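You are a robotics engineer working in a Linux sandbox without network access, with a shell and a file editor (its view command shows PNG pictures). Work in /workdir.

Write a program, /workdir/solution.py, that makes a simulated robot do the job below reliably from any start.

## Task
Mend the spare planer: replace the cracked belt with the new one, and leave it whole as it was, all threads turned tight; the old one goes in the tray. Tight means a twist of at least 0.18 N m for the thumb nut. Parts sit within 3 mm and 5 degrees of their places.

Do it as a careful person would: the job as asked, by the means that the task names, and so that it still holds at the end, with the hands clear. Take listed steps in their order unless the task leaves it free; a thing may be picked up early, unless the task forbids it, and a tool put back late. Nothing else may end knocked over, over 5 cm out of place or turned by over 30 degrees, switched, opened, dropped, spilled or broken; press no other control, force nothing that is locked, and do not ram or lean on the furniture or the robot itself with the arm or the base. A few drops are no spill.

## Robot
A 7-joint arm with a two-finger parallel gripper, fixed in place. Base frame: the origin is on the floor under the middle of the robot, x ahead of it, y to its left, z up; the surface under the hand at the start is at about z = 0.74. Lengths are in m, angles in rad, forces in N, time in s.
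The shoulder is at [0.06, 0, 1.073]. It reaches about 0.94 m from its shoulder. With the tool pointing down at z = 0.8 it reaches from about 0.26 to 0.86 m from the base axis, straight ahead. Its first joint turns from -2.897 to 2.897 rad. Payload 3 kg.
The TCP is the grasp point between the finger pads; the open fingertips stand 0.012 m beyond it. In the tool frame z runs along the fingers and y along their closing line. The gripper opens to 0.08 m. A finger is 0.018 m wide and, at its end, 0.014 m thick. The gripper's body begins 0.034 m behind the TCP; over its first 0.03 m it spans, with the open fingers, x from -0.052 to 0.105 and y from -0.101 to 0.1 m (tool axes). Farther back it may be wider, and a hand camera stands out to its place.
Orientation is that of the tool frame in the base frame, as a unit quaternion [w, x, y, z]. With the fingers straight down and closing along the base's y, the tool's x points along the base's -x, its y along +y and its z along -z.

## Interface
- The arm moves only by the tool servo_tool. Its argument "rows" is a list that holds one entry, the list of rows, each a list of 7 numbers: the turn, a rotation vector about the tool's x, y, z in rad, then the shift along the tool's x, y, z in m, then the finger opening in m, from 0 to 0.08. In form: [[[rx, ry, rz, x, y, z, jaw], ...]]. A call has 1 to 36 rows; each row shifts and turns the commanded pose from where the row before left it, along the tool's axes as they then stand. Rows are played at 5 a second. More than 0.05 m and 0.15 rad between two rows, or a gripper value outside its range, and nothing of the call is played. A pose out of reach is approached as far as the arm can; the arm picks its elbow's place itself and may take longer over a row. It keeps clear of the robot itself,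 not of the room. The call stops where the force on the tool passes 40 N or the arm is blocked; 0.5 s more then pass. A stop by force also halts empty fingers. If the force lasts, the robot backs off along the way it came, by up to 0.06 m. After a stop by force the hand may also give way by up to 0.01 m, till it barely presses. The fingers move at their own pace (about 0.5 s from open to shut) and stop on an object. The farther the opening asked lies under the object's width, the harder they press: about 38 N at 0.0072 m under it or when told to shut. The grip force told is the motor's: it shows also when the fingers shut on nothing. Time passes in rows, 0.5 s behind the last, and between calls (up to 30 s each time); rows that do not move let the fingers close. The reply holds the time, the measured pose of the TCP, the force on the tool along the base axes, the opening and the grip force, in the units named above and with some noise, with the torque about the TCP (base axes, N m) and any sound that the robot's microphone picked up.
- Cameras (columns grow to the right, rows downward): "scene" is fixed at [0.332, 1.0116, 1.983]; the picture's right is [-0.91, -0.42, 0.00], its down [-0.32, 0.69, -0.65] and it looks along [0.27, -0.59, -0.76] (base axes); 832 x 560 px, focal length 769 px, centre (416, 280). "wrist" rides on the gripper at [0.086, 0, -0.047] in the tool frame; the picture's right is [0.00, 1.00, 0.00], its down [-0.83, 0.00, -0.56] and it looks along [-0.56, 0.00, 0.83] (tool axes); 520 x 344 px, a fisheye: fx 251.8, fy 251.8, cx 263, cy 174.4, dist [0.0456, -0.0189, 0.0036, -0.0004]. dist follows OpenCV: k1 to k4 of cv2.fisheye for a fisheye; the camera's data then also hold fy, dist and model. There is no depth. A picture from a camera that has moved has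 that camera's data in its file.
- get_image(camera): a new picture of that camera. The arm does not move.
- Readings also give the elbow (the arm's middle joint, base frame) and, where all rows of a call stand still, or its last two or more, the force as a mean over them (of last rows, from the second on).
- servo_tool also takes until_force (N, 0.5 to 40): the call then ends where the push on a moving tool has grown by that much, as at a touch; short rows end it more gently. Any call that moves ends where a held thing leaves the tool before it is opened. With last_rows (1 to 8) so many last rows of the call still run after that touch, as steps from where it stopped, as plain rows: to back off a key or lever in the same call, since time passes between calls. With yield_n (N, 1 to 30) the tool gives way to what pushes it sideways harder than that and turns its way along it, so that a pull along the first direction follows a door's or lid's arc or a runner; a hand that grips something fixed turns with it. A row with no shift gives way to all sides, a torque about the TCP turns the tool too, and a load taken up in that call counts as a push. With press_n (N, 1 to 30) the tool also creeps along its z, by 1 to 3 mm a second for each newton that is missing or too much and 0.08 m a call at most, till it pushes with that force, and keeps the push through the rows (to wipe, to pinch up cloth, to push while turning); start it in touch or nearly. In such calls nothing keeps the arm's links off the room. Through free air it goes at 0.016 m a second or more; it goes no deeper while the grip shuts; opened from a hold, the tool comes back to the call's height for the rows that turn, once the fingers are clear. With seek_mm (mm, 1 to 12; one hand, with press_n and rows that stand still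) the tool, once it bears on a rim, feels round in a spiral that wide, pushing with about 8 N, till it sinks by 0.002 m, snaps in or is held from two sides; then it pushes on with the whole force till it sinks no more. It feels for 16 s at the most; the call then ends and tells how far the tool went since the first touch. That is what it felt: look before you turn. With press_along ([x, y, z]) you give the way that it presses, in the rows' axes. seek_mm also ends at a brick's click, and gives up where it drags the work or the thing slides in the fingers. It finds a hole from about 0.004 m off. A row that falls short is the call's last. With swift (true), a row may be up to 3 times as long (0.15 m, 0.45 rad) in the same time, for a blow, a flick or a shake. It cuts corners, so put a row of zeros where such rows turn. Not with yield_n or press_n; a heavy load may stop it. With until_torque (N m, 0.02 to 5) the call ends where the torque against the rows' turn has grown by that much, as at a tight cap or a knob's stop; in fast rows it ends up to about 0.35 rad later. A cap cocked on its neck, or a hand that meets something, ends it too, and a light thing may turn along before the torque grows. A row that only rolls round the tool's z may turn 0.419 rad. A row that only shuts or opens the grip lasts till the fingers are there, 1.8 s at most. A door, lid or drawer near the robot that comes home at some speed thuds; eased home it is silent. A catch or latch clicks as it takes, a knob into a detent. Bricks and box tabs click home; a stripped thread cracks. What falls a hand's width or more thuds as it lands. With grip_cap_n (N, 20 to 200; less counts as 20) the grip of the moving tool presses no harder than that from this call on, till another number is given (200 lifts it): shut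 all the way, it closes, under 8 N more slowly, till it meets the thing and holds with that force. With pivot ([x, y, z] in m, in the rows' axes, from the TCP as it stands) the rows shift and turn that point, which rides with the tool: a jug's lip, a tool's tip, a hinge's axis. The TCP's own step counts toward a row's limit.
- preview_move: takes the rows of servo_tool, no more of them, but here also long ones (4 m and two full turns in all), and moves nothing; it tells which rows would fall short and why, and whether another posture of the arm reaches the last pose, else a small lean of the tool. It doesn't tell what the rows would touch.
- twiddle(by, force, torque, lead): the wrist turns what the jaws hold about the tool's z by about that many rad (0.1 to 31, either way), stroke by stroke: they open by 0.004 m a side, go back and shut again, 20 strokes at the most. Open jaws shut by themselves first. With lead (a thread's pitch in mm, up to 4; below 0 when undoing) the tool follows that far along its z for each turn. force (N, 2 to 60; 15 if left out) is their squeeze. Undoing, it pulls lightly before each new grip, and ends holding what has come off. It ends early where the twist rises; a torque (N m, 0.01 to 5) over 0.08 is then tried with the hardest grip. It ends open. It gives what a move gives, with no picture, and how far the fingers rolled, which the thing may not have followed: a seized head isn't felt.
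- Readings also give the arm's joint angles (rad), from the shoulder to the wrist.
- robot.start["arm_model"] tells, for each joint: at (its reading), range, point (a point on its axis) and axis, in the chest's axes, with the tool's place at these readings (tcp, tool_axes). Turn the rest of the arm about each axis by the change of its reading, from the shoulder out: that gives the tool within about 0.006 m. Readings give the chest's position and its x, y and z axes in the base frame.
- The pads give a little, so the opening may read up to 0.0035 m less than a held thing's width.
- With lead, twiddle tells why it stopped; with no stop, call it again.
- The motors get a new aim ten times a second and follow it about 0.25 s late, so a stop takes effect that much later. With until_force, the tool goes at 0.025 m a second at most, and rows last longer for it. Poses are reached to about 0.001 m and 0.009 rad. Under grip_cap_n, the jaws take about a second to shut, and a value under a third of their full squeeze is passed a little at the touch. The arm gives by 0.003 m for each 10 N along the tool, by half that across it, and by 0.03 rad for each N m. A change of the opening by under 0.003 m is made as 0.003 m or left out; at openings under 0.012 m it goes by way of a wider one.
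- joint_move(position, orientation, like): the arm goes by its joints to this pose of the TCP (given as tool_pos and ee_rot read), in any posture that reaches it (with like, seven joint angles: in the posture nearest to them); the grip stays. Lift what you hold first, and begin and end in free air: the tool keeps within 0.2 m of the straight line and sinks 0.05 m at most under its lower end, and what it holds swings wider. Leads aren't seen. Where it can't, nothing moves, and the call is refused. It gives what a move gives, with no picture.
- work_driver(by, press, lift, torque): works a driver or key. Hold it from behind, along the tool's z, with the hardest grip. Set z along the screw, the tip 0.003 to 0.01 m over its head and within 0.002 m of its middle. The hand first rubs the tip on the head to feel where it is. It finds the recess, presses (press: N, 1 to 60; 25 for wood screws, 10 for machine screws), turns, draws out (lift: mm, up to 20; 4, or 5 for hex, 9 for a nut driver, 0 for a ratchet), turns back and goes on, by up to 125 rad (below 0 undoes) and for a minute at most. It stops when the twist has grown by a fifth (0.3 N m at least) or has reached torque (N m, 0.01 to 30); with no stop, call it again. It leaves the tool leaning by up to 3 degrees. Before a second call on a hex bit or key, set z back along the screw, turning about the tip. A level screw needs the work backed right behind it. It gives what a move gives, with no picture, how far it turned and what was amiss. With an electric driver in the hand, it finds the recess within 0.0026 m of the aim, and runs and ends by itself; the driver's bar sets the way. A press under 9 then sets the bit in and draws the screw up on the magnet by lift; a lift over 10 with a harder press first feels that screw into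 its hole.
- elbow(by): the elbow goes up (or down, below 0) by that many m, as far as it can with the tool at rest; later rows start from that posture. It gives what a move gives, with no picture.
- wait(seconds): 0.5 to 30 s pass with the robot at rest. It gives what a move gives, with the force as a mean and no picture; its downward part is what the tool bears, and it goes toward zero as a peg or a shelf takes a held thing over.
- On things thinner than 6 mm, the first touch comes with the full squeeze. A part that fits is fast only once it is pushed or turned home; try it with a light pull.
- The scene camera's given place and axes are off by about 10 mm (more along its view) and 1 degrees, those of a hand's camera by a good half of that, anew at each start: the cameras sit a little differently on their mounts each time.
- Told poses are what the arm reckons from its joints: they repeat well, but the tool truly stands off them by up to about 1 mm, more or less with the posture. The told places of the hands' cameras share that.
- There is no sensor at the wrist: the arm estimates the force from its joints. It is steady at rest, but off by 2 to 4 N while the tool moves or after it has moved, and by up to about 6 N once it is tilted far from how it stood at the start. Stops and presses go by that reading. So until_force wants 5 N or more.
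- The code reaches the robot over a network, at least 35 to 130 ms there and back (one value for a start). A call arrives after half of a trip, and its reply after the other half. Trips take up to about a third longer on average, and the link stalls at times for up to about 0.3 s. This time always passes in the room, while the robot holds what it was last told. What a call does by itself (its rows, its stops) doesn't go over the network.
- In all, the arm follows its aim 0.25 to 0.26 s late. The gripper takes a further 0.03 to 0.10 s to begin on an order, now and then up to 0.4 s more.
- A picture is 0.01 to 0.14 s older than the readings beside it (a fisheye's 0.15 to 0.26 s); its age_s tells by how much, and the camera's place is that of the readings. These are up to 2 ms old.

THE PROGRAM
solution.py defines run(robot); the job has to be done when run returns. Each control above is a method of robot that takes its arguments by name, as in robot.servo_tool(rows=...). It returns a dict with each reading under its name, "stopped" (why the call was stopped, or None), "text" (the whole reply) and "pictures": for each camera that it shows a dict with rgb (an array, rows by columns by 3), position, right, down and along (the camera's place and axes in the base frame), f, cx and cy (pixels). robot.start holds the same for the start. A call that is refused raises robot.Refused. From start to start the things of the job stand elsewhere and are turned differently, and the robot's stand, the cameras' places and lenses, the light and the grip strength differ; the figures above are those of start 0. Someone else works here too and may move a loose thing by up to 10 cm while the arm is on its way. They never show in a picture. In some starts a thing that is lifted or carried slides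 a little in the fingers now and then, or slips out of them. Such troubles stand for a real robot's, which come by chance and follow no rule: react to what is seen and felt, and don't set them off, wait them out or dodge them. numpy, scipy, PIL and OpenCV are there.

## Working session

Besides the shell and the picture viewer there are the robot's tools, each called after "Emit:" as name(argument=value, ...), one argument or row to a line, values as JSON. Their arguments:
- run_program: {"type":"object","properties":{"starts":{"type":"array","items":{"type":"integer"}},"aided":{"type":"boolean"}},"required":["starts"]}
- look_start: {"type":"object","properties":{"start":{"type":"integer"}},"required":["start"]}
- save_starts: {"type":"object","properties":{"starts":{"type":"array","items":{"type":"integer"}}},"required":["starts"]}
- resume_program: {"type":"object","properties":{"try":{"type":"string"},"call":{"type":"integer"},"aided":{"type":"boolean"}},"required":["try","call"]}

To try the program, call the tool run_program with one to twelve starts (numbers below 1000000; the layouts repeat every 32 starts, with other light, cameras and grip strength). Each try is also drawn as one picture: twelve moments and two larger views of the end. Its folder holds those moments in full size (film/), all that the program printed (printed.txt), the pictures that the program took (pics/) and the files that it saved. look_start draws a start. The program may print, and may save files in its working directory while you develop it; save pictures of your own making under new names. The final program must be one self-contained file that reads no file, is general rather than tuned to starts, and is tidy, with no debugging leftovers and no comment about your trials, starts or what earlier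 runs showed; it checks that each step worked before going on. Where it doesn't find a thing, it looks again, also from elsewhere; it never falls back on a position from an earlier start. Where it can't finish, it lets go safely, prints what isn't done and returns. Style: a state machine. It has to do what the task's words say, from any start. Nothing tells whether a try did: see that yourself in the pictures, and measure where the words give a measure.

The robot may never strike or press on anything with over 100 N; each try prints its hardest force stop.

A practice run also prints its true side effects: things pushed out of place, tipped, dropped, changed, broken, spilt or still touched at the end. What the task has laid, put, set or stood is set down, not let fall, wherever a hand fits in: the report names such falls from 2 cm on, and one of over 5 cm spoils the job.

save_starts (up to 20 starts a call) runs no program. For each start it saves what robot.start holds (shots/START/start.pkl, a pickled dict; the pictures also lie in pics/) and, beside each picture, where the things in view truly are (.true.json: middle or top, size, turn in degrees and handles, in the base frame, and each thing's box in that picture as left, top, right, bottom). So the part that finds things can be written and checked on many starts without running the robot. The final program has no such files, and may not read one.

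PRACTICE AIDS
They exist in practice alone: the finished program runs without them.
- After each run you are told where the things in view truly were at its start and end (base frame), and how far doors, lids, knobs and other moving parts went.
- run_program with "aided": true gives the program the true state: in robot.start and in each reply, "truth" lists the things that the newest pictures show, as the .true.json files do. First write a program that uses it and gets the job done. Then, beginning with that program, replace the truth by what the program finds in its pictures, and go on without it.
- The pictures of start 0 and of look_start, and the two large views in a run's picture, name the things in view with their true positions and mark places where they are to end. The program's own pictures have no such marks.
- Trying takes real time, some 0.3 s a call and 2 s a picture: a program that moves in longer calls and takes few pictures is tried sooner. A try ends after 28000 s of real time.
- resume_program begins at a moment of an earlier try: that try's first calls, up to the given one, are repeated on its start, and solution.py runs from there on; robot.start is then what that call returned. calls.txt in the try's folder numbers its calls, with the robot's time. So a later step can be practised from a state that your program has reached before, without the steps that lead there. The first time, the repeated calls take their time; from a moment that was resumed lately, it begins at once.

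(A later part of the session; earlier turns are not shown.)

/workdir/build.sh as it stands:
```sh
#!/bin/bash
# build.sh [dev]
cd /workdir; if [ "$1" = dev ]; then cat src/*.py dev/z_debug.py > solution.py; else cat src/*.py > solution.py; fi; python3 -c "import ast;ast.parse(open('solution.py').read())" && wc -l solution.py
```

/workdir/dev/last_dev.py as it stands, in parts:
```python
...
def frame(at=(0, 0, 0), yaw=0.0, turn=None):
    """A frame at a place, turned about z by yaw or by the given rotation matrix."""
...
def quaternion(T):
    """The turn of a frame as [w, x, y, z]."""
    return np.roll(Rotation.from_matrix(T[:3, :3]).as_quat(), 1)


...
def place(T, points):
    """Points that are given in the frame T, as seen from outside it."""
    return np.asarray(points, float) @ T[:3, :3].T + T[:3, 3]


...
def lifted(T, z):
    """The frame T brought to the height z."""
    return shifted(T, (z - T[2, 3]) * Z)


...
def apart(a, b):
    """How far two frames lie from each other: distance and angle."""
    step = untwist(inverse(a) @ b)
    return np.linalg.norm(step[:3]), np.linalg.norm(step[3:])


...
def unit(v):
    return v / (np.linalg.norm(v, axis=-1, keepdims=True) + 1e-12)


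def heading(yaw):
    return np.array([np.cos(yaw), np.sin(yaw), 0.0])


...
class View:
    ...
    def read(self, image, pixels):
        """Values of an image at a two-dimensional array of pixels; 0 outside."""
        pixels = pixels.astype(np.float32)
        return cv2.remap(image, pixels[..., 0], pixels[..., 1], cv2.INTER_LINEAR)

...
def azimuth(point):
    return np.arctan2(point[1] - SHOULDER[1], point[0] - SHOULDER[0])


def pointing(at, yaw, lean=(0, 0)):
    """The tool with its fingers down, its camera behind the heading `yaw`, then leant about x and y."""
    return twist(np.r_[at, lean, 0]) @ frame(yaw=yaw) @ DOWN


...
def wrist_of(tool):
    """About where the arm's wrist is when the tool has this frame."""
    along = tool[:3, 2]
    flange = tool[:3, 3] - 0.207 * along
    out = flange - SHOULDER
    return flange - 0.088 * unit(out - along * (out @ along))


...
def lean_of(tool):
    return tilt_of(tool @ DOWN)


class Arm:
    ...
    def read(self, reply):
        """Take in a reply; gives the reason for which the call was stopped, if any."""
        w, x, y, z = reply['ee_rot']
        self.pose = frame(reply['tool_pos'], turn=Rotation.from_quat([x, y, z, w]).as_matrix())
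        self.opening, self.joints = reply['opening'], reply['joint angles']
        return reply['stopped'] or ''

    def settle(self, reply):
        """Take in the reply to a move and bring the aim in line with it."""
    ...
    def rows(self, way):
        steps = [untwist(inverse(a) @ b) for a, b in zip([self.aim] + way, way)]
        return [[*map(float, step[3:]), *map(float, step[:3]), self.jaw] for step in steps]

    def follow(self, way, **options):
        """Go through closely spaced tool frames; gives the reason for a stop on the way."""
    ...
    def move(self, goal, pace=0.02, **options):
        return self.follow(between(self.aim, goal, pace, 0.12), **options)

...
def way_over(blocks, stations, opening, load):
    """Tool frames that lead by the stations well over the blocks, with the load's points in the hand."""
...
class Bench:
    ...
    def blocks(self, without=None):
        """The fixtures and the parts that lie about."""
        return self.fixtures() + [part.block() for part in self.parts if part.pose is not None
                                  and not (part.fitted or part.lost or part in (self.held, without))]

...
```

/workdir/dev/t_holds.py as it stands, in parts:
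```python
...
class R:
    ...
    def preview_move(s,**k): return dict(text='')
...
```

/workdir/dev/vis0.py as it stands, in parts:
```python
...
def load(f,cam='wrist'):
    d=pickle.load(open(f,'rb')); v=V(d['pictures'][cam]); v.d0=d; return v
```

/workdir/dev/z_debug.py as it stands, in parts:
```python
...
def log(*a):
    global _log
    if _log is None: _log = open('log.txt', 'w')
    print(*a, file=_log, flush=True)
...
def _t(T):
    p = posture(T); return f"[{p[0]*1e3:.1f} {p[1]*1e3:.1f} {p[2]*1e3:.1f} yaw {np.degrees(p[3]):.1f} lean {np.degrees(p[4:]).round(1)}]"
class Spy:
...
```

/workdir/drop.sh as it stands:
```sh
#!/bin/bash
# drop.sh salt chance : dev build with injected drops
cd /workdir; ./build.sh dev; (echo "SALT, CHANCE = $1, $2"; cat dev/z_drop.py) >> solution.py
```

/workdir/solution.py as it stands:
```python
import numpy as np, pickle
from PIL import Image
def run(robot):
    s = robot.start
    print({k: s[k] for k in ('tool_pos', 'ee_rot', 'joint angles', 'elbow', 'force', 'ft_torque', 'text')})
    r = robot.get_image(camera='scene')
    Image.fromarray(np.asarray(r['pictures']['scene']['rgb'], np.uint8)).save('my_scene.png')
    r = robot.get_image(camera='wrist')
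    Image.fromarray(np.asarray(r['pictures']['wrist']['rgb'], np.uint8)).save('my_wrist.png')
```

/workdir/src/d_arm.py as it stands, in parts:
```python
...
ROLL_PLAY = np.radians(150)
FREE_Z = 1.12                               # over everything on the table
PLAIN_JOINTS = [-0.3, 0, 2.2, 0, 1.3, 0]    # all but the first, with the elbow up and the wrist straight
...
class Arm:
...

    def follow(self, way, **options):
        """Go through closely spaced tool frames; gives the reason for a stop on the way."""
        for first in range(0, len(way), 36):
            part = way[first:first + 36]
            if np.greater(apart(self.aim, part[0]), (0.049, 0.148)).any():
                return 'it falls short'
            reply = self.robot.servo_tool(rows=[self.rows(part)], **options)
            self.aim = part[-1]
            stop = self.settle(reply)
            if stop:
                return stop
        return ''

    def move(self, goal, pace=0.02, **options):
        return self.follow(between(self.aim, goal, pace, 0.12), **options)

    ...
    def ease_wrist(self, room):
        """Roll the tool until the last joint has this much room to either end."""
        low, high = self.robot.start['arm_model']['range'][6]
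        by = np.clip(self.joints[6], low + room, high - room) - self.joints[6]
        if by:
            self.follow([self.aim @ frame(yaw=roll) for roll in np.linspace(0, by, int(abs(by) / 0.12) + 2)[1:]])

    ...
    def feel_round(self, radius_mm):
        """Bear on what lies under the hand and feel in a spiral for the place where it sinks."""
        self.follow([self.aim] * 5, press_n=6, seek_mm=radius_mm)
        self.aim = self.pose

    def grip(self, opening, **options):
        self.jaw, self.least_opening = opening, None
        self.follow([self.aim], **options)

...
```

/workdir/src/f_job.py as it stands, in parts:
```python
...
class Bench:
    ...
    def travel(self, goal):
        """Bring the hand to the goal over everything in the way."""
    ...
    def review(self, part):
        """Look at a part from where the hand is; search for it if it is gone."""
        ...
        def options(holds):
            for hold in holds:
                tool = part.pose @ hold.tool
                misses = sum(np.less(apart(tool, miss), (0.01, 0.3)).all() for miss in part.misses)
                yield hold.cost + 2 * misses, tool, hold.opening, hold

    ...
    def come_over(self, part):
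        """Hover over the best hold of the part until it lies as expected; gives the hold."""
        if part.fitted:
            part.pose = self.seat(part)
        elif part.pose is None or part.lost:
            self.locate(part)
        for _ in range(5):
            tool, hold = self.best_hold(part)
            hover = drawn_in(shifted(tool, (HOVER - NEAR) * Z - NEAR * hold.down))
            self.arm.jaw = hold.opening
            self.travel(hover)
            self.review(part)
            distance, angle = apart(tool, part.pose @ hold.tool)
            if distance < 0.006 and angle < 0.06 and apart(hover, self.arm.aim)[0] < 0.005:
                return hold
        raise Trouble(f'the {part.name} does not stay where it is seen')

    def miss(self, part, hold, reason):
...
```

View /workdir/runs/037_start66/my_scene.png

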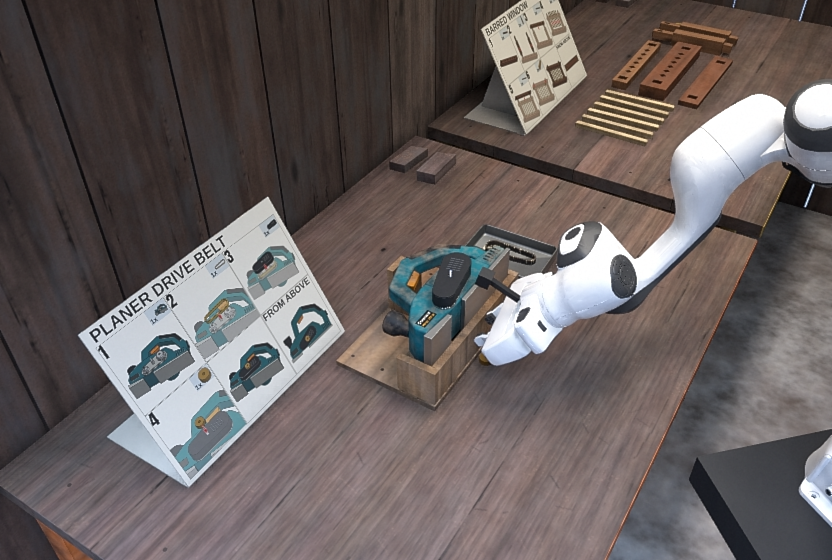

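```bash
cd /workdir && cat > dev/resume_tail.py <<'EOF'

def restore(robot, path):
    j = Job(Spy(robot)); s = pickle.load(open(path, 'rb'))
    j.drive, j.tray, j.card, j.arm.mount = s['drive'], s['tray'], s['card'], s['mount']
    for p, (pose, lost, fitted, grip) in zip(j.parts, s['parts']):
        p.pose, p.lost, p.fitted, p.grip = pose, lost, fitted, grip
    return j
def fk(model, q):
    T = np.eye(4); pts = []
    for a, p, ax, v in zip(model['at'], model['point'], model['axis'], q):
        pts.append(place(T, np.array(p)) + [0, 0, 1.0731])
        R = Rotation.from_rotvec(unit(np.array(ax)) * (v - a)).as_matrix()
        T = T @ frame(np.array(p) - R @ p, turn=R)
    return np.array(pts)
EOF
cat src/*.py dev/z_debug.py dev/resume_tail.py > solution.py; cat >> solution.py <<'EOF'
def run(robot):
    from PIL import Image
    j = restore(robot, '/workdir/runs/036_start66/state_0341_take_nut.pkl')
    model = pickle.load(open('/workdir/dev/model66.pkl', 'rb'))
    a = j.arm; a.jaw = 0.0446
    goal = pointing([.4495, .4916, .8177], np.radians(235.6), np.radians([40.4, -27.7]))
    way = way_over(j.blocks(), [a.aim, goal], a.jaw, np.zeros((1, 3)))
    for t in way: print(_t(t))
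    k = max(i for i, t in enumerate(way) if t[2, 3] > 0.9)
    print(a.follow(way[:k + 1]), _t(a.pose), a.joints)
    for z in np.arange(way[k][2, 3] - 0.015, 0.81, -0.015):
        stop = a.move(lifted(goal, z), 0.005, until_force=12)
        r = robot.wait(seconds=0.5)
        print(stop[:50], _t(a.pose), a.joints, r['force'], r['ft_torque'], fk(model, a.joints)[3:].round(3).tolist())
        if stop: break
    for cam in ('scene', 'wrist'):
        Image.fromarray(np.asarray(robot.get_image(camera=cam)['pictures'][cam]['rgb'], np.uint8)).save(f'my_{cam}.png')
EOF
python3 - <<'EOF'
import pickle,glob
s=pickle.load(open(sorted(glob.glob('/workdir/shots/*/start.pkl'))[0],'rb'))
pickle.dump(s['arm_model'],open('/workdir/dev/model66.pkl','wb'))
EOF
ls runs/036_start66/state_03*
```

```text
runs/036_start66/state_0317_take_nut.pkl
runs/036_start66/state_0341_take_nut.pkl
runs/036_start66/state_0353_take_nut.pkl
```

Emit:
resume_program(
  try="036_start66",
  call=336,
  aided=true,
)

```text
start 66: the program ran to its end; ended at 704 s after 7 calls; force stops 0; side effects: none; picture: runs/038_start66/film.png
truly, at the start (base frame, m): belt middle [0.393, 0.8, 0.746], turned -90.0 degrees; belt cover middle [0.505, 0.547, 0.908], turned -31.0 degrees; thumb nut middle [0.502, 0.548, 0.928], turned -45.0 degrees; service scrap top [0.727, 0.359, 0.744], turned -43.0 degrees; spare planer middle [0.549, 0.571, 0.846], turned -45.0 degrees
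truly, at the end (base frame, m): belt cover middle [0.505, 0.547, 0.908], turned -31.0 degrees; thumb nut middle [0.45, 0.491, 0.747], turned -61.0 degrees; cracked belt middle [0.742, 0.348, 0.75], turned 48.0 degrees; spare planer middle [0.55, 0.571, 0.846], turned -45.0 degrees; tray middle [0.727, 0.359, 0.755], turned -43.0 degrees
[458.3 479.1 953.0 yaw 126.5 lean [-0.1 -0.1]]
[457.8 479.8 953.0 yaw 132.6 lean [ 2.2 -1.6]]
[457.3 480.5 951.5 yaw 138.6 lean [ 4.4 -3.2]]
[456.8 481.2 950.2 yaw 144.7 lean [ 6.7 -4.7]]
[456.3 481.9 948.7 yaw 150.8 lean [ 8.9 -6.2]]
[455.9 482.6 947.4 yaw 156.8 lean [11.2 -7.8]]
[455.4 483.3 946.3 yaw 162.9 lean [13.4 -9.3]]
[454.9 484.0 945.4 yaw 168.9 lean [ 15.7 -10.8]]
[454.4 484.7 944.7 yaw 175.0 lean [ 17.9 -12.4]]
[453.9 485.4 943.3 yaw 181.1 lean [ 20.2 -13.9]]
[453.4 486.0 942.2 yaw 187.1 lean [ 22.4 -15.4]]
[452.9 486.7 942.0 yaw 193.2 lean [ 24.7 -17. ]]
[452.4 487.4 940.6 yaw 199.2 lean [ 26.9 -18.5]]
[451.9 488.1 939.5 yaw 205.3 lean [ 29.2 -20. ]]
[451.5 488.8 938.0 yaw 211.4 lean [ 31.4 -21.6]]
[451.0 489.5 938.0 yaw 217.4 lean [ 33.7 -23.1]]
[450.5 490.2 937.1 yaw 223.5 lean [ 35.9 -24.6]]
[450.0 490.9 930.6 yaw 229.5 lean [ 38.2 -26.2]]
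[449.5 491.6 930.6 yaw 235.6 lean [ 40.4 -27.7]]
[449.5 491.6 902.4 yaw 235.6 lean [ 40.4 -27.7]]
[449.5 491.6 874.2 yaw 235.6 lean [ 40.4 -27.7]]
[449.5 491.6 845.9 yaw 235.6 lean [ 40.4 -27.7]]
[449.5 491.6 817.7 yaw 235.6 lean [ 40.4 -27.7]]
 [450.6 490.8 903.5 yaw 235.7 lean [ 40.7 -27.5]] [1.012, 0.497, -0.208, 2.337, -0.328, -0.571, -2.878]
 [448.6 492.4 887.4 yaw 235.6 lean [ 40.6 -27.5]] [0.677, 0.539, 0.215, 2.34, -0.024, -0.574, -3.272] [2.5, -0.5, 2.7] [-0.21, 0.27, 0.36] [[0.229, 0.159, 1.303], [0.319, 0.322, 0.957], [0.319, 0.322, 0.957], [0.407, 0.43, 0.953]]
it falls short [448.8 492.3 887.5 yaw 235.6 lean [ 40.6 -27.5]] [0.679, 0.539, 0.213, 2.34, -0.024, -0.574, -3.271] [2.5, -0.5, 2.7] [-0.21, 0.26, 0.35] [[0.229, 0.159, 1.303], [0.319, 0.322, 0.957], [0.319, 0.322, 0.957], [0.407, 0.43, 0.953]]
```

```bash
cd /workdir && ./build.sh && cat > dev/t_bend.py <<'EOF'
import re,glob,numpy as np
exec(open('/workdir/solution.py').read())
def bend(tool):
    out = wrist_of(tool) - SHOULDER
    far = np.linalg.norm(out)
    dip = np.arcsin(-out[2] / far) + np.arccos(np.clip((far**2 + 0.3928**2 - 0.3266**2) / (2 * far * 0.3928),-1,1)) + 0.212
    along = tool[:3, 2]
    return dip - np.arctan2(-along[2], along @ heading(azimuth(wrist_of(tool))))
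print(bend(pointing([.4486,.4924,.8874],np.radians(235.6),np.radians([40.6,-27.5]))), bend(pointing([.351,-.2852,1.172],0)))
for f in sorted(glob.glob('/workdir/runs/03[1-6]*/log.txt')+glob.glob('/workdir/runs/02[6-9]*/log.txt')):
    L=open(f).read().split('\n'); st=''
    for i,l in enumerate(L):
        if l.startswith('==='): st=l.split()[1]
        m=re.match(r"> choose \('\[(\S+) (\S+) (\S+) yaw (\S+) lean \[\s*(\S+)\s+(\S+?)\s*\]\]', (\S+), (.*)\)",l)
        if not m: continue
        x,y,z,yaw,a,b=map(float,m.groups()[:6])
        T=pointing(np.array([x,y,z])/1e3,np.radians(yaw),np.radians([a,b]))
        if bend(T)>0.0:
            nxt=[k for k in L[i+1:i+14] if k.startswith('!') or 'passed its limit' in k]
            q3=[float(v) for k in L[i+1:i+10] for v in re.findall(r'q3=(\S+)',k)]
            print(f.split('/')[-2],st,'lean %.0f bend %.2f'%(np.degrees(lean_of(T)),bend(T)),'cost',m.group(8)[:4],'q3max %.1f'%max(map(abs,q3 or [0])),[n[:60] for n in nxt][:1])
EOF
python3 dev/t_bend.py
```

```text
1993 solution.py
0.5802425526188101 -1.3274715836365507
026_start30 take_cover lean 32 bend 0.41 cost '' q3max 0.0 []
026_start30 take_cover lean 32 bend 0.40 cost '' q3max 0.0 []
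026_start7 take_new_belt lean 17 bend 0.05 cost 1.42 q3max 0.0 []
027_start3 take_nut lean 29 bend 0.48 cost '' q3max 0.0 []
027_start3 take_nut lean 30 bend 0.50 cost '' q3max 0.0 []
027_start3 take_nut lean 24 bend 0.35 cost '' q3max 0.0 []
027_start9 take_nut lean 32 bend 0.28 cost 3.73 q3max 0.0 []
027_start9 take_nut lean 32 bend 0.41 cost '' q3max 0.0 []
027_start9 take_nut lean 32 bend 0.40 cost '' q3max 0.0 []
028_start0 take_cover lean 70 bend 1.24 cost '' q3max 0.0 []
028_start0 take_cover lean 70 bend 1.24 cost '' q3max 0.0 []
028_start0 take_nut lean 49 bend 0.79 cost 23.0 q3max 0.0 []
028_start0 take_nut lean 24 bend 0.33 cost '' q3max 0.0 []
028_start0 take_nut lean 24 bend 0.33 cost '' q3max 0.0 []
028_start0 take_nut lean 32 bend 0.51 cost '' q3max 0.0 []
028_start0 take_nut lean 32 bend 0.51 cost '' q3max 0.0 []
028_start10 take_cover lean 49 bend 0.96 cost 23.7 q3max 0.0 []
028_start10 take_cover lean 41 bend 0.80 cost 25.0 q3max 0.0 []
028_start10 take_cover lean 60 bend 1.05 cost '' q3max 0.0 []
028_start10 take_cover lean 60 bend 1.05 cost '' q3max 0.0 []
028_start10 take_cover lean 32 bend 0.48 cost 26.5 q3max 0.0 []
028_start10 take_cover lean 70 bend 0.86 cost '' q3max 0.0 []
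028_start10 take_cover lean 70 bend 0.86 cost '' q3max 0.0 []
028_start10 take_cover lean 70 bend 1.19 cost '' q3max 0.0 []
028_start10 take_cover lean 70 bend 1.19 cost '' q3max 0.0 []
028_start10 take_nut lean 32 bend 0.36 cost 3.73 q3max 0.0 []
028_start10 take_nut lean 32 bend 0.40 cost '' q3max 0.0 []
028_start10 take_nut lean 32 bend 0.40 cost '' q3max 0.0 []
028_start13 take_cover lean 49 bend 0.98 cost 23.7 q3max 0.0 []
028_start13 take_cover lean 70 bend 1.11 cost '' q3max 0.0 []
028_start13 take_cover lean 49 bend 0.34 cost 23.7 q3max 0.0 []
028_start13 take_cover lean 70 bend 1.11 cost '' q3max 0.0 []
028_start13 take_cover lean 70 bend 1.11 cost '' q3max 0.0 []
028_start4 take_cover lean 41 bend 0.46 cost 25.0 q3max 0.0 []
028_start4 take_cover lean 60 bend 0.86 cost '' q3max 0.0 []
028_start4 take_cover lean 60 bend 0.86 cost '' q3max 0.0 []
028_start4 take_cover lean 70 bend 1.02 cost '' q3max 0.0 []
028_start4 take_cover lean 70 bend 1.02 cost '' q3max 0.0 []
028_start4 take_cover lean 49 bend 0.45 cost 23.7 q3max 0.0 []
028_start4 take_cover lean 70 bend 0.61 cost '' q3max 0.0 []
028_start4 take_cover lean 70 bend 0.61 cost '' q3max 0.0 []
031_start12 take_cover lean 0 bend 0.02 cost 5.65 q3max 0.1 ['! DROP belt cover at [-187.  -16.  119.]']
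031_start14 take_nut lean 49 bend 0.77 cost 7.28 q3max 0.1 []
031_start14 take_nut lean 49 bend 1.03 cost '' q3max 1.1 []
031_start14 take_nut lean 49 bend 1.03 cost '' q3max 1.1 []
031_start15 take_nut lean 17 bend 0.03 cost 2.68 q3max 0.2 []
031_start15 take_nut lean 17 bend 0.07 cost '' q3max 0.4 []
031_start15 take_nut lean 16 bend 0.06 cost '' q3max 0.4 []
031_start16 take_nut lean 49 bend 0.73 cost 23.0 q3max 0.2 []
031_start17 take_nut lean 49 bend 0.87 cost 5.86 q3max 0.8 []
031_start17 take_nut lean 30 bend 0.56 cost '' q3max 0.9 []
031_start17 take_nut lean 24 bend 0.42 cost '' q3max 0.8 []
031_start4 take_nut lean 32 bend 0.09 cost 8.82 q3max 0.7 []
031_start4 take_nut lean 48 bend 0.70 cost '' q3max 0.9 []
031_start4 take_nut lean 49 bend 0.73 cost '' q3max 0.9 []
032_start46 take_nut lean 32 bend 0.37 cost 3.73 q3max 0.4 []
032_start46 take_nut lean 32 bend 0.58 cost '' q3max 0.2 []
032_start46 take_nut lean 31 bend 0.54 cost '' q3max 0.2 []
033_start52 take_new_belt lean 25 bend 0.14 cost 3.20 q3max 0.8 []
033_start52 take_new_belt lean 49 bend 0.64 cost '' q3max 0.5 []
033_start52 take_new_belt lean 49 bend 0.65 cost '' q3max 1.0 []
033_start54 take_nut lean 49 bend 0.73 cost 23.0 q3max 0.2 []
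033_start56 take_cover lean 70 bend 1.06 cost '' q3max 1.2 []
033_start56 take_cover lean 70 bend 1.06 cost '' q3max 1.3 []
036_start62 take_cover lean 70 bend 1.11 cost '' q3max 0.2 []
036_start62 take_cover lean 70 bend 1.11 cost '' q3max 0.2 []
036_start66 take_nut lean 17 bend 0.10 cost '' q3max 0.1 []
036_start66 take_nut lean 17 bend 0.11 cost '' q3max 0.1 []
036_start66 take_nut lean 32 bend 0.33 cost 2.11 q3max 0.7 []
036_start66 take_nut lean 49 bend 0.77 cost 7.28 q3max 2.0 ['  #337 servo 23  t=701.6 p=[0.4483, 0.4926, 0.8306] F=[0.7, ']
036_start66 take_nut lean 49 bend 0.77 cost 7.28 q3max 2.0 []
036_start66 take_nut lean 49 bend 0.75 cost 7.28 q3max 0.2 []
036_start66 take_nut lean 49 bend 0.96 cost '' q3max 0.4 []
036_start66 take_nut lean 49 bend 0.96 cost '' q3max 0.5 []
```

```bash
cd /workdir && cat src/e_parts.py
```

```text
# ------------------------------------------------------------------------------ the parts

PITCHES = np.radians([0, -9, 9, -17, 17, -25, 25, -32, 32, 41, 49])     # over 0 the camera rises
ASKEW = np.radians(4)   # a part that lies more askew in the hand is not fitted so


class Grasp(NamedTuple):
    """A line across a part: the fingers come `opening` apart, go `bite` beyond it and shut to within `width`."""
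    cost: float
    at: tuple
    across: np.ndarray
    opening: float
    width: tuple
    bite: float


class Hold(NamedTuple):
    """A way to come at a part as it lies: the tool's frame on the part, and the way `down` to it.

    `grip` is the part's frame in the tool's once the fingers have shut to within `width`.
    A hold without them is a hook: the fingers do not shut but slide the part along the table.
    """
    cost: float
    tool: np.ndarray
    opening: float
    down: np.ndarray = -Z
    width: tuple = None
    grip: np.ndarray = None


def resting(pose, points, level):
    """The pose, raised or lowered until the lowest of the points lies at the level."""
    return shifted(pose, (level - points[:, 2].min()) * Z)


def pitched(at, yaw, pitch):
    return pointing(at, yaw) @ twist([0, 0, 0, 0, pitch, 0])


class Part:
    """A loose part and where it is known to be.  Each kind of part tells, in its own frame:

    how it looks: `shape`, `material`, points of its `figure` and of its `surround`, and the turns
    about its `middle` after which it looks nearly the same (`look_alikes`);
    how it is held: `grasps`, the most that the fingers may `squeeze`, and how it may `slide` in them;
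    how it is fitted: its `seat` over the plate, the `fall` over which it is felt down to it, how high over
    it it may stay (`play`), and the least and greatest x and z of the TCP for that (`good_holds`).
    """

    middle = np.array([-0.003, 0, 0.006])
    look_alikes = np.pi * np.eye(6)[3:]
    squeeze = 200
    slide = (0.01, 0, 0.01, 0, 0.15, 0.05)
    held_mask = 'clear'

    def __init__(self, name, fitted):
        self.name = name
        self.fitted = fitted    # it sits on the drive
        self.pose = None        # where it was last seen to lie
        self.lost = False       # it may have left that place
        self.hold = None        # how it was taken
        self.grip = None        # its frame in the tool's, while it is held
        self.misses = []        # tool frames at which the hand has failed to take it
        self.slides = 0         # how often it has been slid along the table

    @property
    def centre(self):
        return place(self.pose, self.middle)

    @property
    def lowest(self):
        return place(self.pose, self.points)[:, 2].min()

    @property
    def footprint(self):
        """A level frame under the part."""
        return frame([*self.pose[:2, 3], self.lowest], yaw_of(self.pose))

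    def block(self):
        points = place(inverse(self.footprint) @ self.pose, self.points)
        low, high = points.min(0), points.max(0)
        return Block(self.footprint, low[0], high[0], low[1], high[1], self.lowest + high[2], rough=True)

    def put_at(self, pose, level):
        """Take the part to lie in the pose, or flat on the level if it nearly does."""
        up = np.copysign(1, pose[2, 2])
        flat = frame(place(pose, self.middle), yaw_of(pose)) @ frame(turn=np.diag([1, up, up])) @ frame(-self.middle)
        flat = resting(flat, place(flat, self.points), level)
        self.pose = flat if np.abs(place(flat - pose, self.points)[:, 2]).max() < 0.003 else pose
        self.lost = False

    def holds(self):
        """The ways to take the part as it lies."""
        holds = [hold for grasp, side in product(self.grasps, (1, -1)) for hold in self.holds_on(grasp, side)]
        return holds + (self.hooks() if self.lowest < TABLE_Z + 0.001 and abs(self.pose[2, 2]) > 0.999 else [])

    def holds_on(self, grasp, side):
        """Holds on one grasp; those from which the part is soonest set upright cost least.

        The hand pitches about the grasp's line.  Where that line is steep, the hand
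        follows it with some slack, and the shutting fingers turn the part by the rest.
        """
        points, centre = place(self.pose, self.points), place(self.pose, grasp.at)
        across = side * self.pose[:3, :3] @ grasp.across
        roll, down = np.arcsin(np.clip(across[2], -1, 1)), unit(across * across[2] - Z)
        axes = np.c_[np.cross(across, down), across, down]
        square = np.arctan2(*(-self.pose[:3, 2] @ axes)[::2])
        pitches = [*PITCHES, square] if 0.02 < abs(square) < 0.7 else PITCHES
        slacks = [slack for slack in (0, 0.2, 0.45) if 0 <= abs(roll) - slack < 0.65]
        depth = max(points[:, 2].max() - centre[2] - 0.013, 0)
        for pitch, slack in product(pitches, slacks):
            turn = np.copysign(slack, roll) * axes[:, 0]
            way = turned(frame(centre, turn=axes), centre, turn)
            tips = 0.012 * np.cos(pitch) + 0.009 * abs(np.sin(pitch))
            tool = way @ twist([0, 0, grasp.bite - tips, 0, pitch, 0])
            too_low = points[:, 2].min() + 0.002 - finger_points(tool, grasp.opening)[:, 2].min()
            tool = shifted(tool, -np.clip(too_low, 0, 0.004) * way[:3, 2])
            x, _, z = place(inverse(tool), points).T
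            if ((z > -0.031) | (np.abs(x - 0.028) > 0.086)).all():
                grip = inverse(turned(tool, centre, -turn)) @ self.pose
                askew = lean_of(inverse(grip))
                cost = (grasp.cost + 1.5 * (askew > ASKEW) + 3 * askew + 8 * max(askew - 0.56, 0)
                        + lean_of(tool) + 4 * slack + 40 * depth)
                yield Hold(cost, inverse(self.pose) @ tool, grasp.opening, way[:3, 2], grasp.width, grip)

    def hooks(self):
        """Ways to hook the part as it lies flat on the table."""
        return []

    def bearings(self):
        """Places, in the base frame, at which fingertips can bear on the part."""
        points = place(self.pose, self.points)
        crest = points[points[:, 2] > points[:, 2].max() - 0.004]
        return crest[::len(crest) // 6 + 1] - 0.0025 * Z

    def drags(self):
        """Ways to set the shut fingers on or in a part that lies low, so as to slide it."""
        if self.lowest > TABLE_Z + 0.02:
            return
        for point, yaw, pitch in product(self.bearings(), np.radians(range(0, 360, 15)), PITCHES):
            tool = pitched(point, yaw, pitch)
            tips = finger_points(tool, 0.0)
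            tool = inverse(self.pose) @ shifted(tool, point - tips[tips[:, 2] < tips[:, 2].min() + 0.001].mean(0))
            x, y, z = place(inverse(tool), self.figure).T
            if not ((np.abs(x) < 0.012) & (np.abs(y) < 0.017) & (z < 0.009)).any():
                yield Hold(1 + 2 * abs(pitch), tool, 0.0)

    def is_on(self, seat):
        """Whether the part lies in its seat."""
        step = untwist(inverse(seat) @ self.pose)
        return np.hypot(*step[:2]) < 0.0028 and -0.0025 < step[2] < self.play and np.linalg.norm(step[3:]) < 0.05

    def is_held_well(self):
        """Whether the part lies so in the hand that it can be put on the drive."""
        tool = inverse(self.grip)
        low, high = self.good_holds
        return bool((low < tool[:3:2, 3]).all() and (tool[:3:2, 3] < high).all() and lean_of(tool) < ASKEW)


class Belt(Part):
    """A belt is pinched by its wall, which leaves it round."""

    points = at_heights(oval(0.0206, 0.008), 0, 0.012)
    figure = at_heights(oval(0.019, 0.012), 0.003, 0.009)
    surround = np.vstack([at_heights(oval(radius, 0.016), 0.006) for radius in (0.028, 0.01)])
    look_alikes = Part.look_alikes[2:]
    seat, fall, play = BELT_SEAT, 0.02, 0.0021
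    PINCH_AT = 0.018        # here the inner finger fits between the stud's boss and the small pulley
    THICKNESS, WIDTH = (0.0007, 0.009), (0.007, 0.016)
    good_holds = (PINCH_AT - 0.0035, 0.011), (PINCH_AT + 0.0035, 0.019)

    def __init__(self, name, fitted, shape, material):
        super().__init__(name, fitted)
        self.shape, self.material = shape, material
        taper = np.arcsin(0.003 / HALF_SPAN)
        self.grasps = []
        for side, x in product((-1, 1), (self.PINCH_AT, 0.03, 0.0, -0.018, -0.034)):
            wall, across = (x, side * (0.0161 - x * np.tan(taper)), 0.006), heading(np.pi / 2 - side * taper)
            self.grasps += [Grasp(1.5 * (x != self.PINCH_AT), wall, across, 0.014, self.THICKNESS, 0.0035),
                            Grasp(2.0 + 20 * abs(x), wall, Z, 0.035, self.WIDTH, 0.008)]
        self.grasps.append(Grasp(2.5, (-HALF_SPAN - 0.018, 0, 0.006), X, 0.018, self.THICKNESS, 0.0035))

    def put_at(self, pose, level):
        """Both faces of a belt are alike: the upper one counts as its top."""
        super().put_at(pose if pose[2, 2] > 0 else pose @ twist([0, 0, 0.012, np.pi, 0, 0]), level)

    def holds_on(self, grasp, side):
        """A finger gets into the belt only through its open face."""
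        return [hold for hold in super().holds_on(grasp, side)
                if grasp.across[2] or hold.down @ self.pose[:3, 2] < -0.6]

    def bearings(self):
        if self.pose[2, 2] < 0.99:
            return super().bearings()
        return place(self.pose, [(x, 0, 0.004) for x in (-0.036, -0.015, 0.005, 0.025)])

    def hooks(self):
        """One finger of the wide open hand inside the belt, and the other outside."""
        def inside(points):
            along = np.clip(points[:, 0], -HALF_SPAN, HALF_SPAN)
            return 0.0146 - 0.003 * along / HALF_SPAN - np.hypot(points[:, 0] - along, points[:, 1])

        finger = np.array([(x, y, z) for x in (-0.009, 0.009) for y in (0.04, 0.054) for z in (0.004, 0.012)])
        hooks = []
        for x, yaw, side, pitch in product((-0.038, -0.02, 0.0, 0.02), np.radians(range(0, 360, 15)), (-1, 1), PITCHES):
            near, far = finger * [1, side, 1], finger * [1, -side, 1]
            tool = pitched(x * X, yaw, pitch) @ frame(-near.mean(0))
            play = inside(place(tool, near)).min()
            if play > 0.002 and inside(place(tool, far)).max() < -0.008:
                cost = 0.6 + 1.5 * self.slides + 2 * abs(pitch) + 0.001 / play
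                hooks.append(Hold(cost, resting(tool, finger_points(tool, 0.08), 0.004), 0.08))
        return hooks


class Cover(Part):
    shape, material = COVER, 'black'
    middle = np.array([-0.003, 0, 0.0125])
    points = at_heights(oval(0.0265, 0.01), 0, 0.025)
    figure = at_heights(oval(0.022, 0.016), 0.003, 0.021)
    surround = at_heights(oval(0.033, 0.012), 0.012)
    squeeze = 22
    seat, fall, play = 0.0, 0.028, 0.0012
    good_holds = (-0.012, 0.017), (0.012, 0.031)
    grasps = ([Grasp(cost, (x, 0, 0.0125), Y, 0.068, (0.037, 0.056), 0.0055)
               for cost, x in ((0, -0.003), (0.6, 0.02), (0.6, -0.025), (0.7, 0.038), (0.7, -0.04))]
              + [Grasp(2.0, (x, y, 0.0125), Z, 0.045, (0.019, 0.029), 0.005)
                 for x in (-0.03, 0.0, 0.03) for y in (-0.018, 0.018)])

    def bearings(self):
        """The fingers bear on the cover's top, or stand in it where it lies upside down."""
        if abs(self.pose[2, 2]) < 0.99:
            return super().bearings()
        return place(self.pose, [(x, 0, 0.0225 if self.pose[2, 2] > 0 else 0.017) for x in (-0.038, 0.0, 0.033)])


class Nut(Part):
    shape, material = NUT, 'brass'
    middle = np.array([0, 0, 0.0095])
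    points = np.vstack([at_heights(circle(0.0127, 0.006), 0.004, 0.015), circle(0.006, 0.006)[0]])
    figure = at_heights(circle(0.0095, 0.008), 0.006, 0.013)
    surround = at_heights(circle(0.018, 0.01), 0.0095)
    look_alikes = [np.r_[0, 0, 0, tilt * heading(yaw)] for tilt, count in ((0.6, 6), (1.57, 8), (2.5, 6), (np.pi, 1))
                   for yaw in np.arange(count) * 2 * np.pi / count]
    slide, held_mask = (0, 0, 0.01, 0, 0.15, 0), 'lens'
    seat, fall, play = NUT_SEAT, 0.018, THREAD + 0.0025
    good_holds = (-0.012, 0.013), (0.012, 0.02)
    grasps = ([Grasp(0, (0, 0, 0.0095), heading(yaw), 0.045, (0.02, 0.028), 0.0065)
               for yaw in np.radians(range(0, 180, 30))]
              + [Grasp(3.0, (0, 0, 0.008), Z, 0.035, (0.008, 0.018), 0.0065)])

    def put_at(self, pose, level):
        """The nut is round: its x is taken to lie level."""
        axis = pose[:3, 2]
        across = unit(np.cross(Z, axis) + 1e-6 * X)
        super().put_at(frame(pose[:3, 3], turn=np.c_[across, np.cross(axis, across), axis]), level)

    def is_on(self, seat):
        """Whether the nut is on its stud, however far it is turned."""
        x, y, z = self.pose[:3, 3] - seat[:3, 3]
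        return np.hypot(x, y) < 0.003 and -0.004 < z < self.play and tilt_of(self.pose) < 0.25
```

```bash
cd /workdir && cat src/*.py dev/z_debug.py dev/resume_tail.py > solution.py; cat >> solution.py <<'EOF'
def run(robot):
    j = restore(robot, '/workdir/runs/036_start66/state_0341_take_nut.pkl')
    a = j.arm; a.jaw = 0.0446
    home, q0 = a.pose, list(a.joints)
    def jm(T, like):
        a.aim = T
        return a.settle(robot.joint_move(position=T[:3, 3].tolist(), orientation=quaternion(T).tolist(), like=[float(v) for v in like]))
    def back():
        a.move(lifted(a.aim, 1.1), 0.01); jm(lifted(home, 1.1), q0); a.move(home)
    def say(tag, stop): print(tag, stop[:60], _t(a.pose), a.joints, 't', robot.wait(seconds=0.5)['time_s'])
    goal = pointing([.4495, .4916, .8177], np.radians(235.6), np.radians([40.4, -27.7]))
    way = way_over(j.blocks(), [a.aim, goal], a.jaw, np.zeros((1, 3)))
    print(robot.preview_move(rows=[a.rows(way)])['text'][:400])
    say('start', '')
    say('guarded', a.follow(way, until_force=20)); back(); say('back', '')
    az = azimuth(goal[:3, 3])
    for side in (1, -1):
        a.move(lifted(a.aim, FREE_Z))
        try:
            say(f'flip {side}', jm(lifted(goal, FREE_Z), [az, 0, 0, 2.0, 2.8 * side, 0.3, 0]))
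        except robot.Refused as e:
            print('refused', e); continue
        for z in (1.05, 1.0, 0.95, 0.9, 0.86, 0.8177):
            say(f'  down {z}', a.move(lifted(goal, z), 0.02, until_force=20))
        back()
EOF
```

```text
(no output)
```

Emit:
resume_program(
  try="036_start66",
  call=336,
  aided=true,
)

```text
start 66: the program ran to its end; ended at 810 s after 44 calls; force stops 0; side effects: none; picture: runs/039_start66/film.png
truly, at the start (base frame, m): belt middle [0.393, 0.8, 0.746], turned -90.0 degrees; belt cover middle [0.505, 0.547, 0.908], turned -31.0 degrees; thumb nut middle [0.502, 0.548, 0.928], turned -45.0 degrees; service scrap top [0.727, 0.359, 0.744], turned -43.0 degrees; spare planer middle [0.549, 0.571, 0.846], turned -45.0 degrees
truly, at the end (base frame, m): belt cover middle [0.505, 0.547, 0.908], turned -31.0 degrees; thumb nut middle [0.45, 0.491, 0.747], turned -61.0 degrees; spare planer middle [0.55, 0.571, 0.846], turned -45.0 degrees; tray middle [0.727, 0.359, 0.755], turned -43.0 degrees
every row is in reach
start  [458.3 479.1 927.9 yaw 126.5 lean [-0.1 -0.1]] [0.717, 0.394, 0.171, 1.925, -0.091, 0.827, -1.271] t 696.0
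guarded  [449.9 491.3 817.4 yaw 235.7 lean [ 40.6 -27.5]] [-0.209, 1.065, 1.014, 2.049, -2.595, 0.469, -1.424] t 708.5
back  [458.7 479.0 928.7 yaw 126.5 lean [ 0.1 -0.3]] [0.829, 0.387, 0.051, 1.927, -0.03, 0.824, -1.312] t 721.7
flip 1  [449.9 491.5 1120.3 yaw 235.4 lean [ 40.3 -27.8]] [0.159, 0.253, 0.89, 1.742, 2.681, -0.405, 0.323] t 729.9
  down 1.05  [449.2 491.8 1050.3 yaw 235.6 lean [ 40.5 -27.7]] [0.403, 0.248, 0.648, 1.908, 2.426, -0.223, 0.635] t 734.5
  down 1.0  [449.6 492.1 1000.0 yaw 235.6 lean [ 40.5 -27.7]] [0.831, 0.265, 0.168, 1.958, 2.51, -0.08, 0.613] t 738.3
  down 0.95  [449.5 491.3 949.7 yaw 235.6 lean [ 40.5 -27.7]] [1.07, 0.337, -0.105, 1.988, 2.615, 0.044, 0.555] t 742.1
  down 0.9  [450.1 490.9 900.3 yaw 235.6 lean [ 40.5 -27.7]] [1.175, 0.429, -0.23, 2.002, 2.69, 0.152, 0.517] t 745.9
  down 0.86  [449.6 491.3 860.2 yaw 235.6 lean [ 40.5 -27.7]] [1.199, 0.511, -0.264, 1.997, 2.756, 0.229, 0.475] t 749.3
  down 0.8177  [449.7 491.8 817.6 yaw 235.4 lean [ 40.4 -27.8]] [1.21, 0.607, -0.281, 1.979, 2.808, 0.304, 0.445] t 752.7
flip -1  [449.3 491.4 1120.4 yaw 235.7 lean [ 40.3 -27.8]] [1.196, 0.194, -0.452, 1.756, -2.569, -0.417, -0.616] t 774.0
  down 1.05  [449.5 491.8 1050.0 yaw 235.8 lean [ 40.4 -27.5]] [0.73, 0.215, 0.007, 1.946, -2.244, -0.225, -1.044] t 778.7
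  down 1.0  [449.4 491.5 1000.1 yaw 235.7 lean [ 40.3 -27.8]] [0.283, 0.314, 0.511, 1.979, -2.417, -0.07, -0.97] t 782.5
  down 0.95  [449.2 492.1 950.3 yaw 235.7 lean [ 40.4 -27.6]] [0.176, 0.435, 0.649, 1.998, -2.555, 0.054, -0.904] t 786.2
  down 0.9  [449.5 491.9 900.0 yaw 235.7 lean [ 40.4 -27.6]] [0.141, 0.559, 0.696, 2.005, -2.656, 0.161, -0.878] t 790.1
  down 0.86  [449.1 491.8 860.0 yaw 235.7 lean [ 40.3 -27.8]] [0.082, 0.684, 0.754, 2.011, -2.684, 0.255, -0.948] t 793.5
  down 0.8177  [449.4 492.3 817.6 yaw 235.7 lean [ 40.3 -27.8]] [0.091, 0.794, 0.744, 1.988, -2.759, 0.321, -0.939] t 796.9
```

```bash
cd /workdir && cp -r src dev/src_v4 && python3 - <<'EOF'
import re
p='/workdir/src/d_arm.py'; s=open(p).read()
old=s[s.index("    def follow(self, way, **options):"):s.index("    def move(self, goal")]
new='''    def play(self, way, **options):
        """Go through closely spaced tool frames; gives the reason for a stop on the way."""
        for first in range(0, len(way), 36):
            part = way[first:first + 36]
            if np.greater(apart(self.aim, part[0]), (0.049, 0.148)).any():
                return 'it falls short'
            reply = self.robot.servo_tool(rows=[self.rows(part)], **options)
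            self.aim = part[-1]
            stop = self.settle(reply)
            if stop:
                return stop
        return ''

    def follow(self, way, **options):
        """Play a way; slowly and up to a touch where the wrist may turn over and swing the arm round."""
        if max(map(lean_of, [self.aim] + way)) > STEEP or abs(self.joints[4]) > np.pi / 2:
            options.setdefault('until_force', 20)
        return self.play(way, **options)

'''
s=s.replace(old,new)
s=s.replace("self.follow([self.aim] * 5, press_n=6","self.play([self.aim] * 5, press_n=6")
s=s.replace("self.follow([self.aim], **options)","self.play([self.aim], **options)")
s=s.replace("self.follow([self.aim @ frame(yaw=roll)","self.play([self.aim @ frame(yaw=roll)")
s=s.replace("FREE_Z = 1.12 ","STEEP = np.radians(20)                      # a greater lean of the tool may bring the wrist to its end\nFREE_Z = 1.12 ")
open(p,'w').write(s)
p='/workdir/src/f_job.py'; s=open(p).read()
old='''            self.travel(hover)
            self.review(part)
'''
new='''            try:
                self.travel(hover)
            except Trouble:
                part.misses.append(tool)
                raise
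            self.review(part)
'''
assert s.count(old)==1
s=s.replace(old,new)
open(p,'w').write(s)
EOF
grep -n "follow\|\.play(" src/*.py dev/*.py drop.sh | grep -v "^dev/\(last_dev\|baseline\)" | cut -c1-160; sed -n 1,16p src/d_arm.py; ./build.sh dev
```

```text
src/a_head.py:144:    """An outline that follows both pulleys, with this radius round the large one."""
src/d_arm.py:146:    def follow(self, way, **options):
src/d_arm.py:150:        return self.play(way, **options)
src/d_arm.py:153:        return self.follow(between(self.aim, goal, pace, 0.12), **options)
src/d_arm.py:176:            self.play([self.aim @ frame(yaw=roll) for roll in np.linspace(0, by, int(abs(by) / 0.12) + 2)[1:]])
src/d_arm.py:197:        self.play([self.aim] * 5, press_n=6, seek_mm=radius_mm)
src/d_arm.py:202:        self.play([self.aim], **options)
src/e_parts.py:103:        follows it with some slack, and the shutting fingers turn the part by the rest.
src/f_job.py:101:            stop = self.arm.follow(way_over(self.blocks(), stations, self.arm.jaw, load))
dev/z_drop.py:5:_follow = Arm.follow
dev/z_drop.py:16:                _follow(self, way[:20]); way = way[20:]; k -= 20
dev/z_drop.py:24:    return _follow(self, way, **options)
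dev/z_drop.py:25:Arm.follow = _dropping
dev/z_drop_old.py:6:_follow = Arm.follow
dev/z_drop_old.py:15:            _follow(self, way[:20]); way = way[20:]; k -= 20
dev/z_drop_old.py:22:    return _follow(self, way, **options)
dev/z_drop_old.py:23:Arm.follow = _dropping


# ------------------------------------------------------------------------------ the arm

SHOULDER = np.array([0.06, 0.0, 1.073])
FULL_STRETCH = 0.708                        # from the shoulder to the wrist
MIDDLE_ROLL = np.radians(45)                # of the tool's yaw against the arm's azimuth
ROLL_PLAY = np.radians(150)
STEEP = np.radians(20)                      # a greater lean of the tool may bring the wrist to its end
FREE_Z = 1.12                               # over everything on the table
PLAIN_JOINTS = [-0.3, 0, 2.2, 0, 1.3, 0]    # all but the first, with the elbow up and the wrist straight
DOWN = frame(turn=np.diag([-1.0, 1.0, -1.0]))


class Trouble(Exception):
    """A step did not work out."""
2087 solution.py
```

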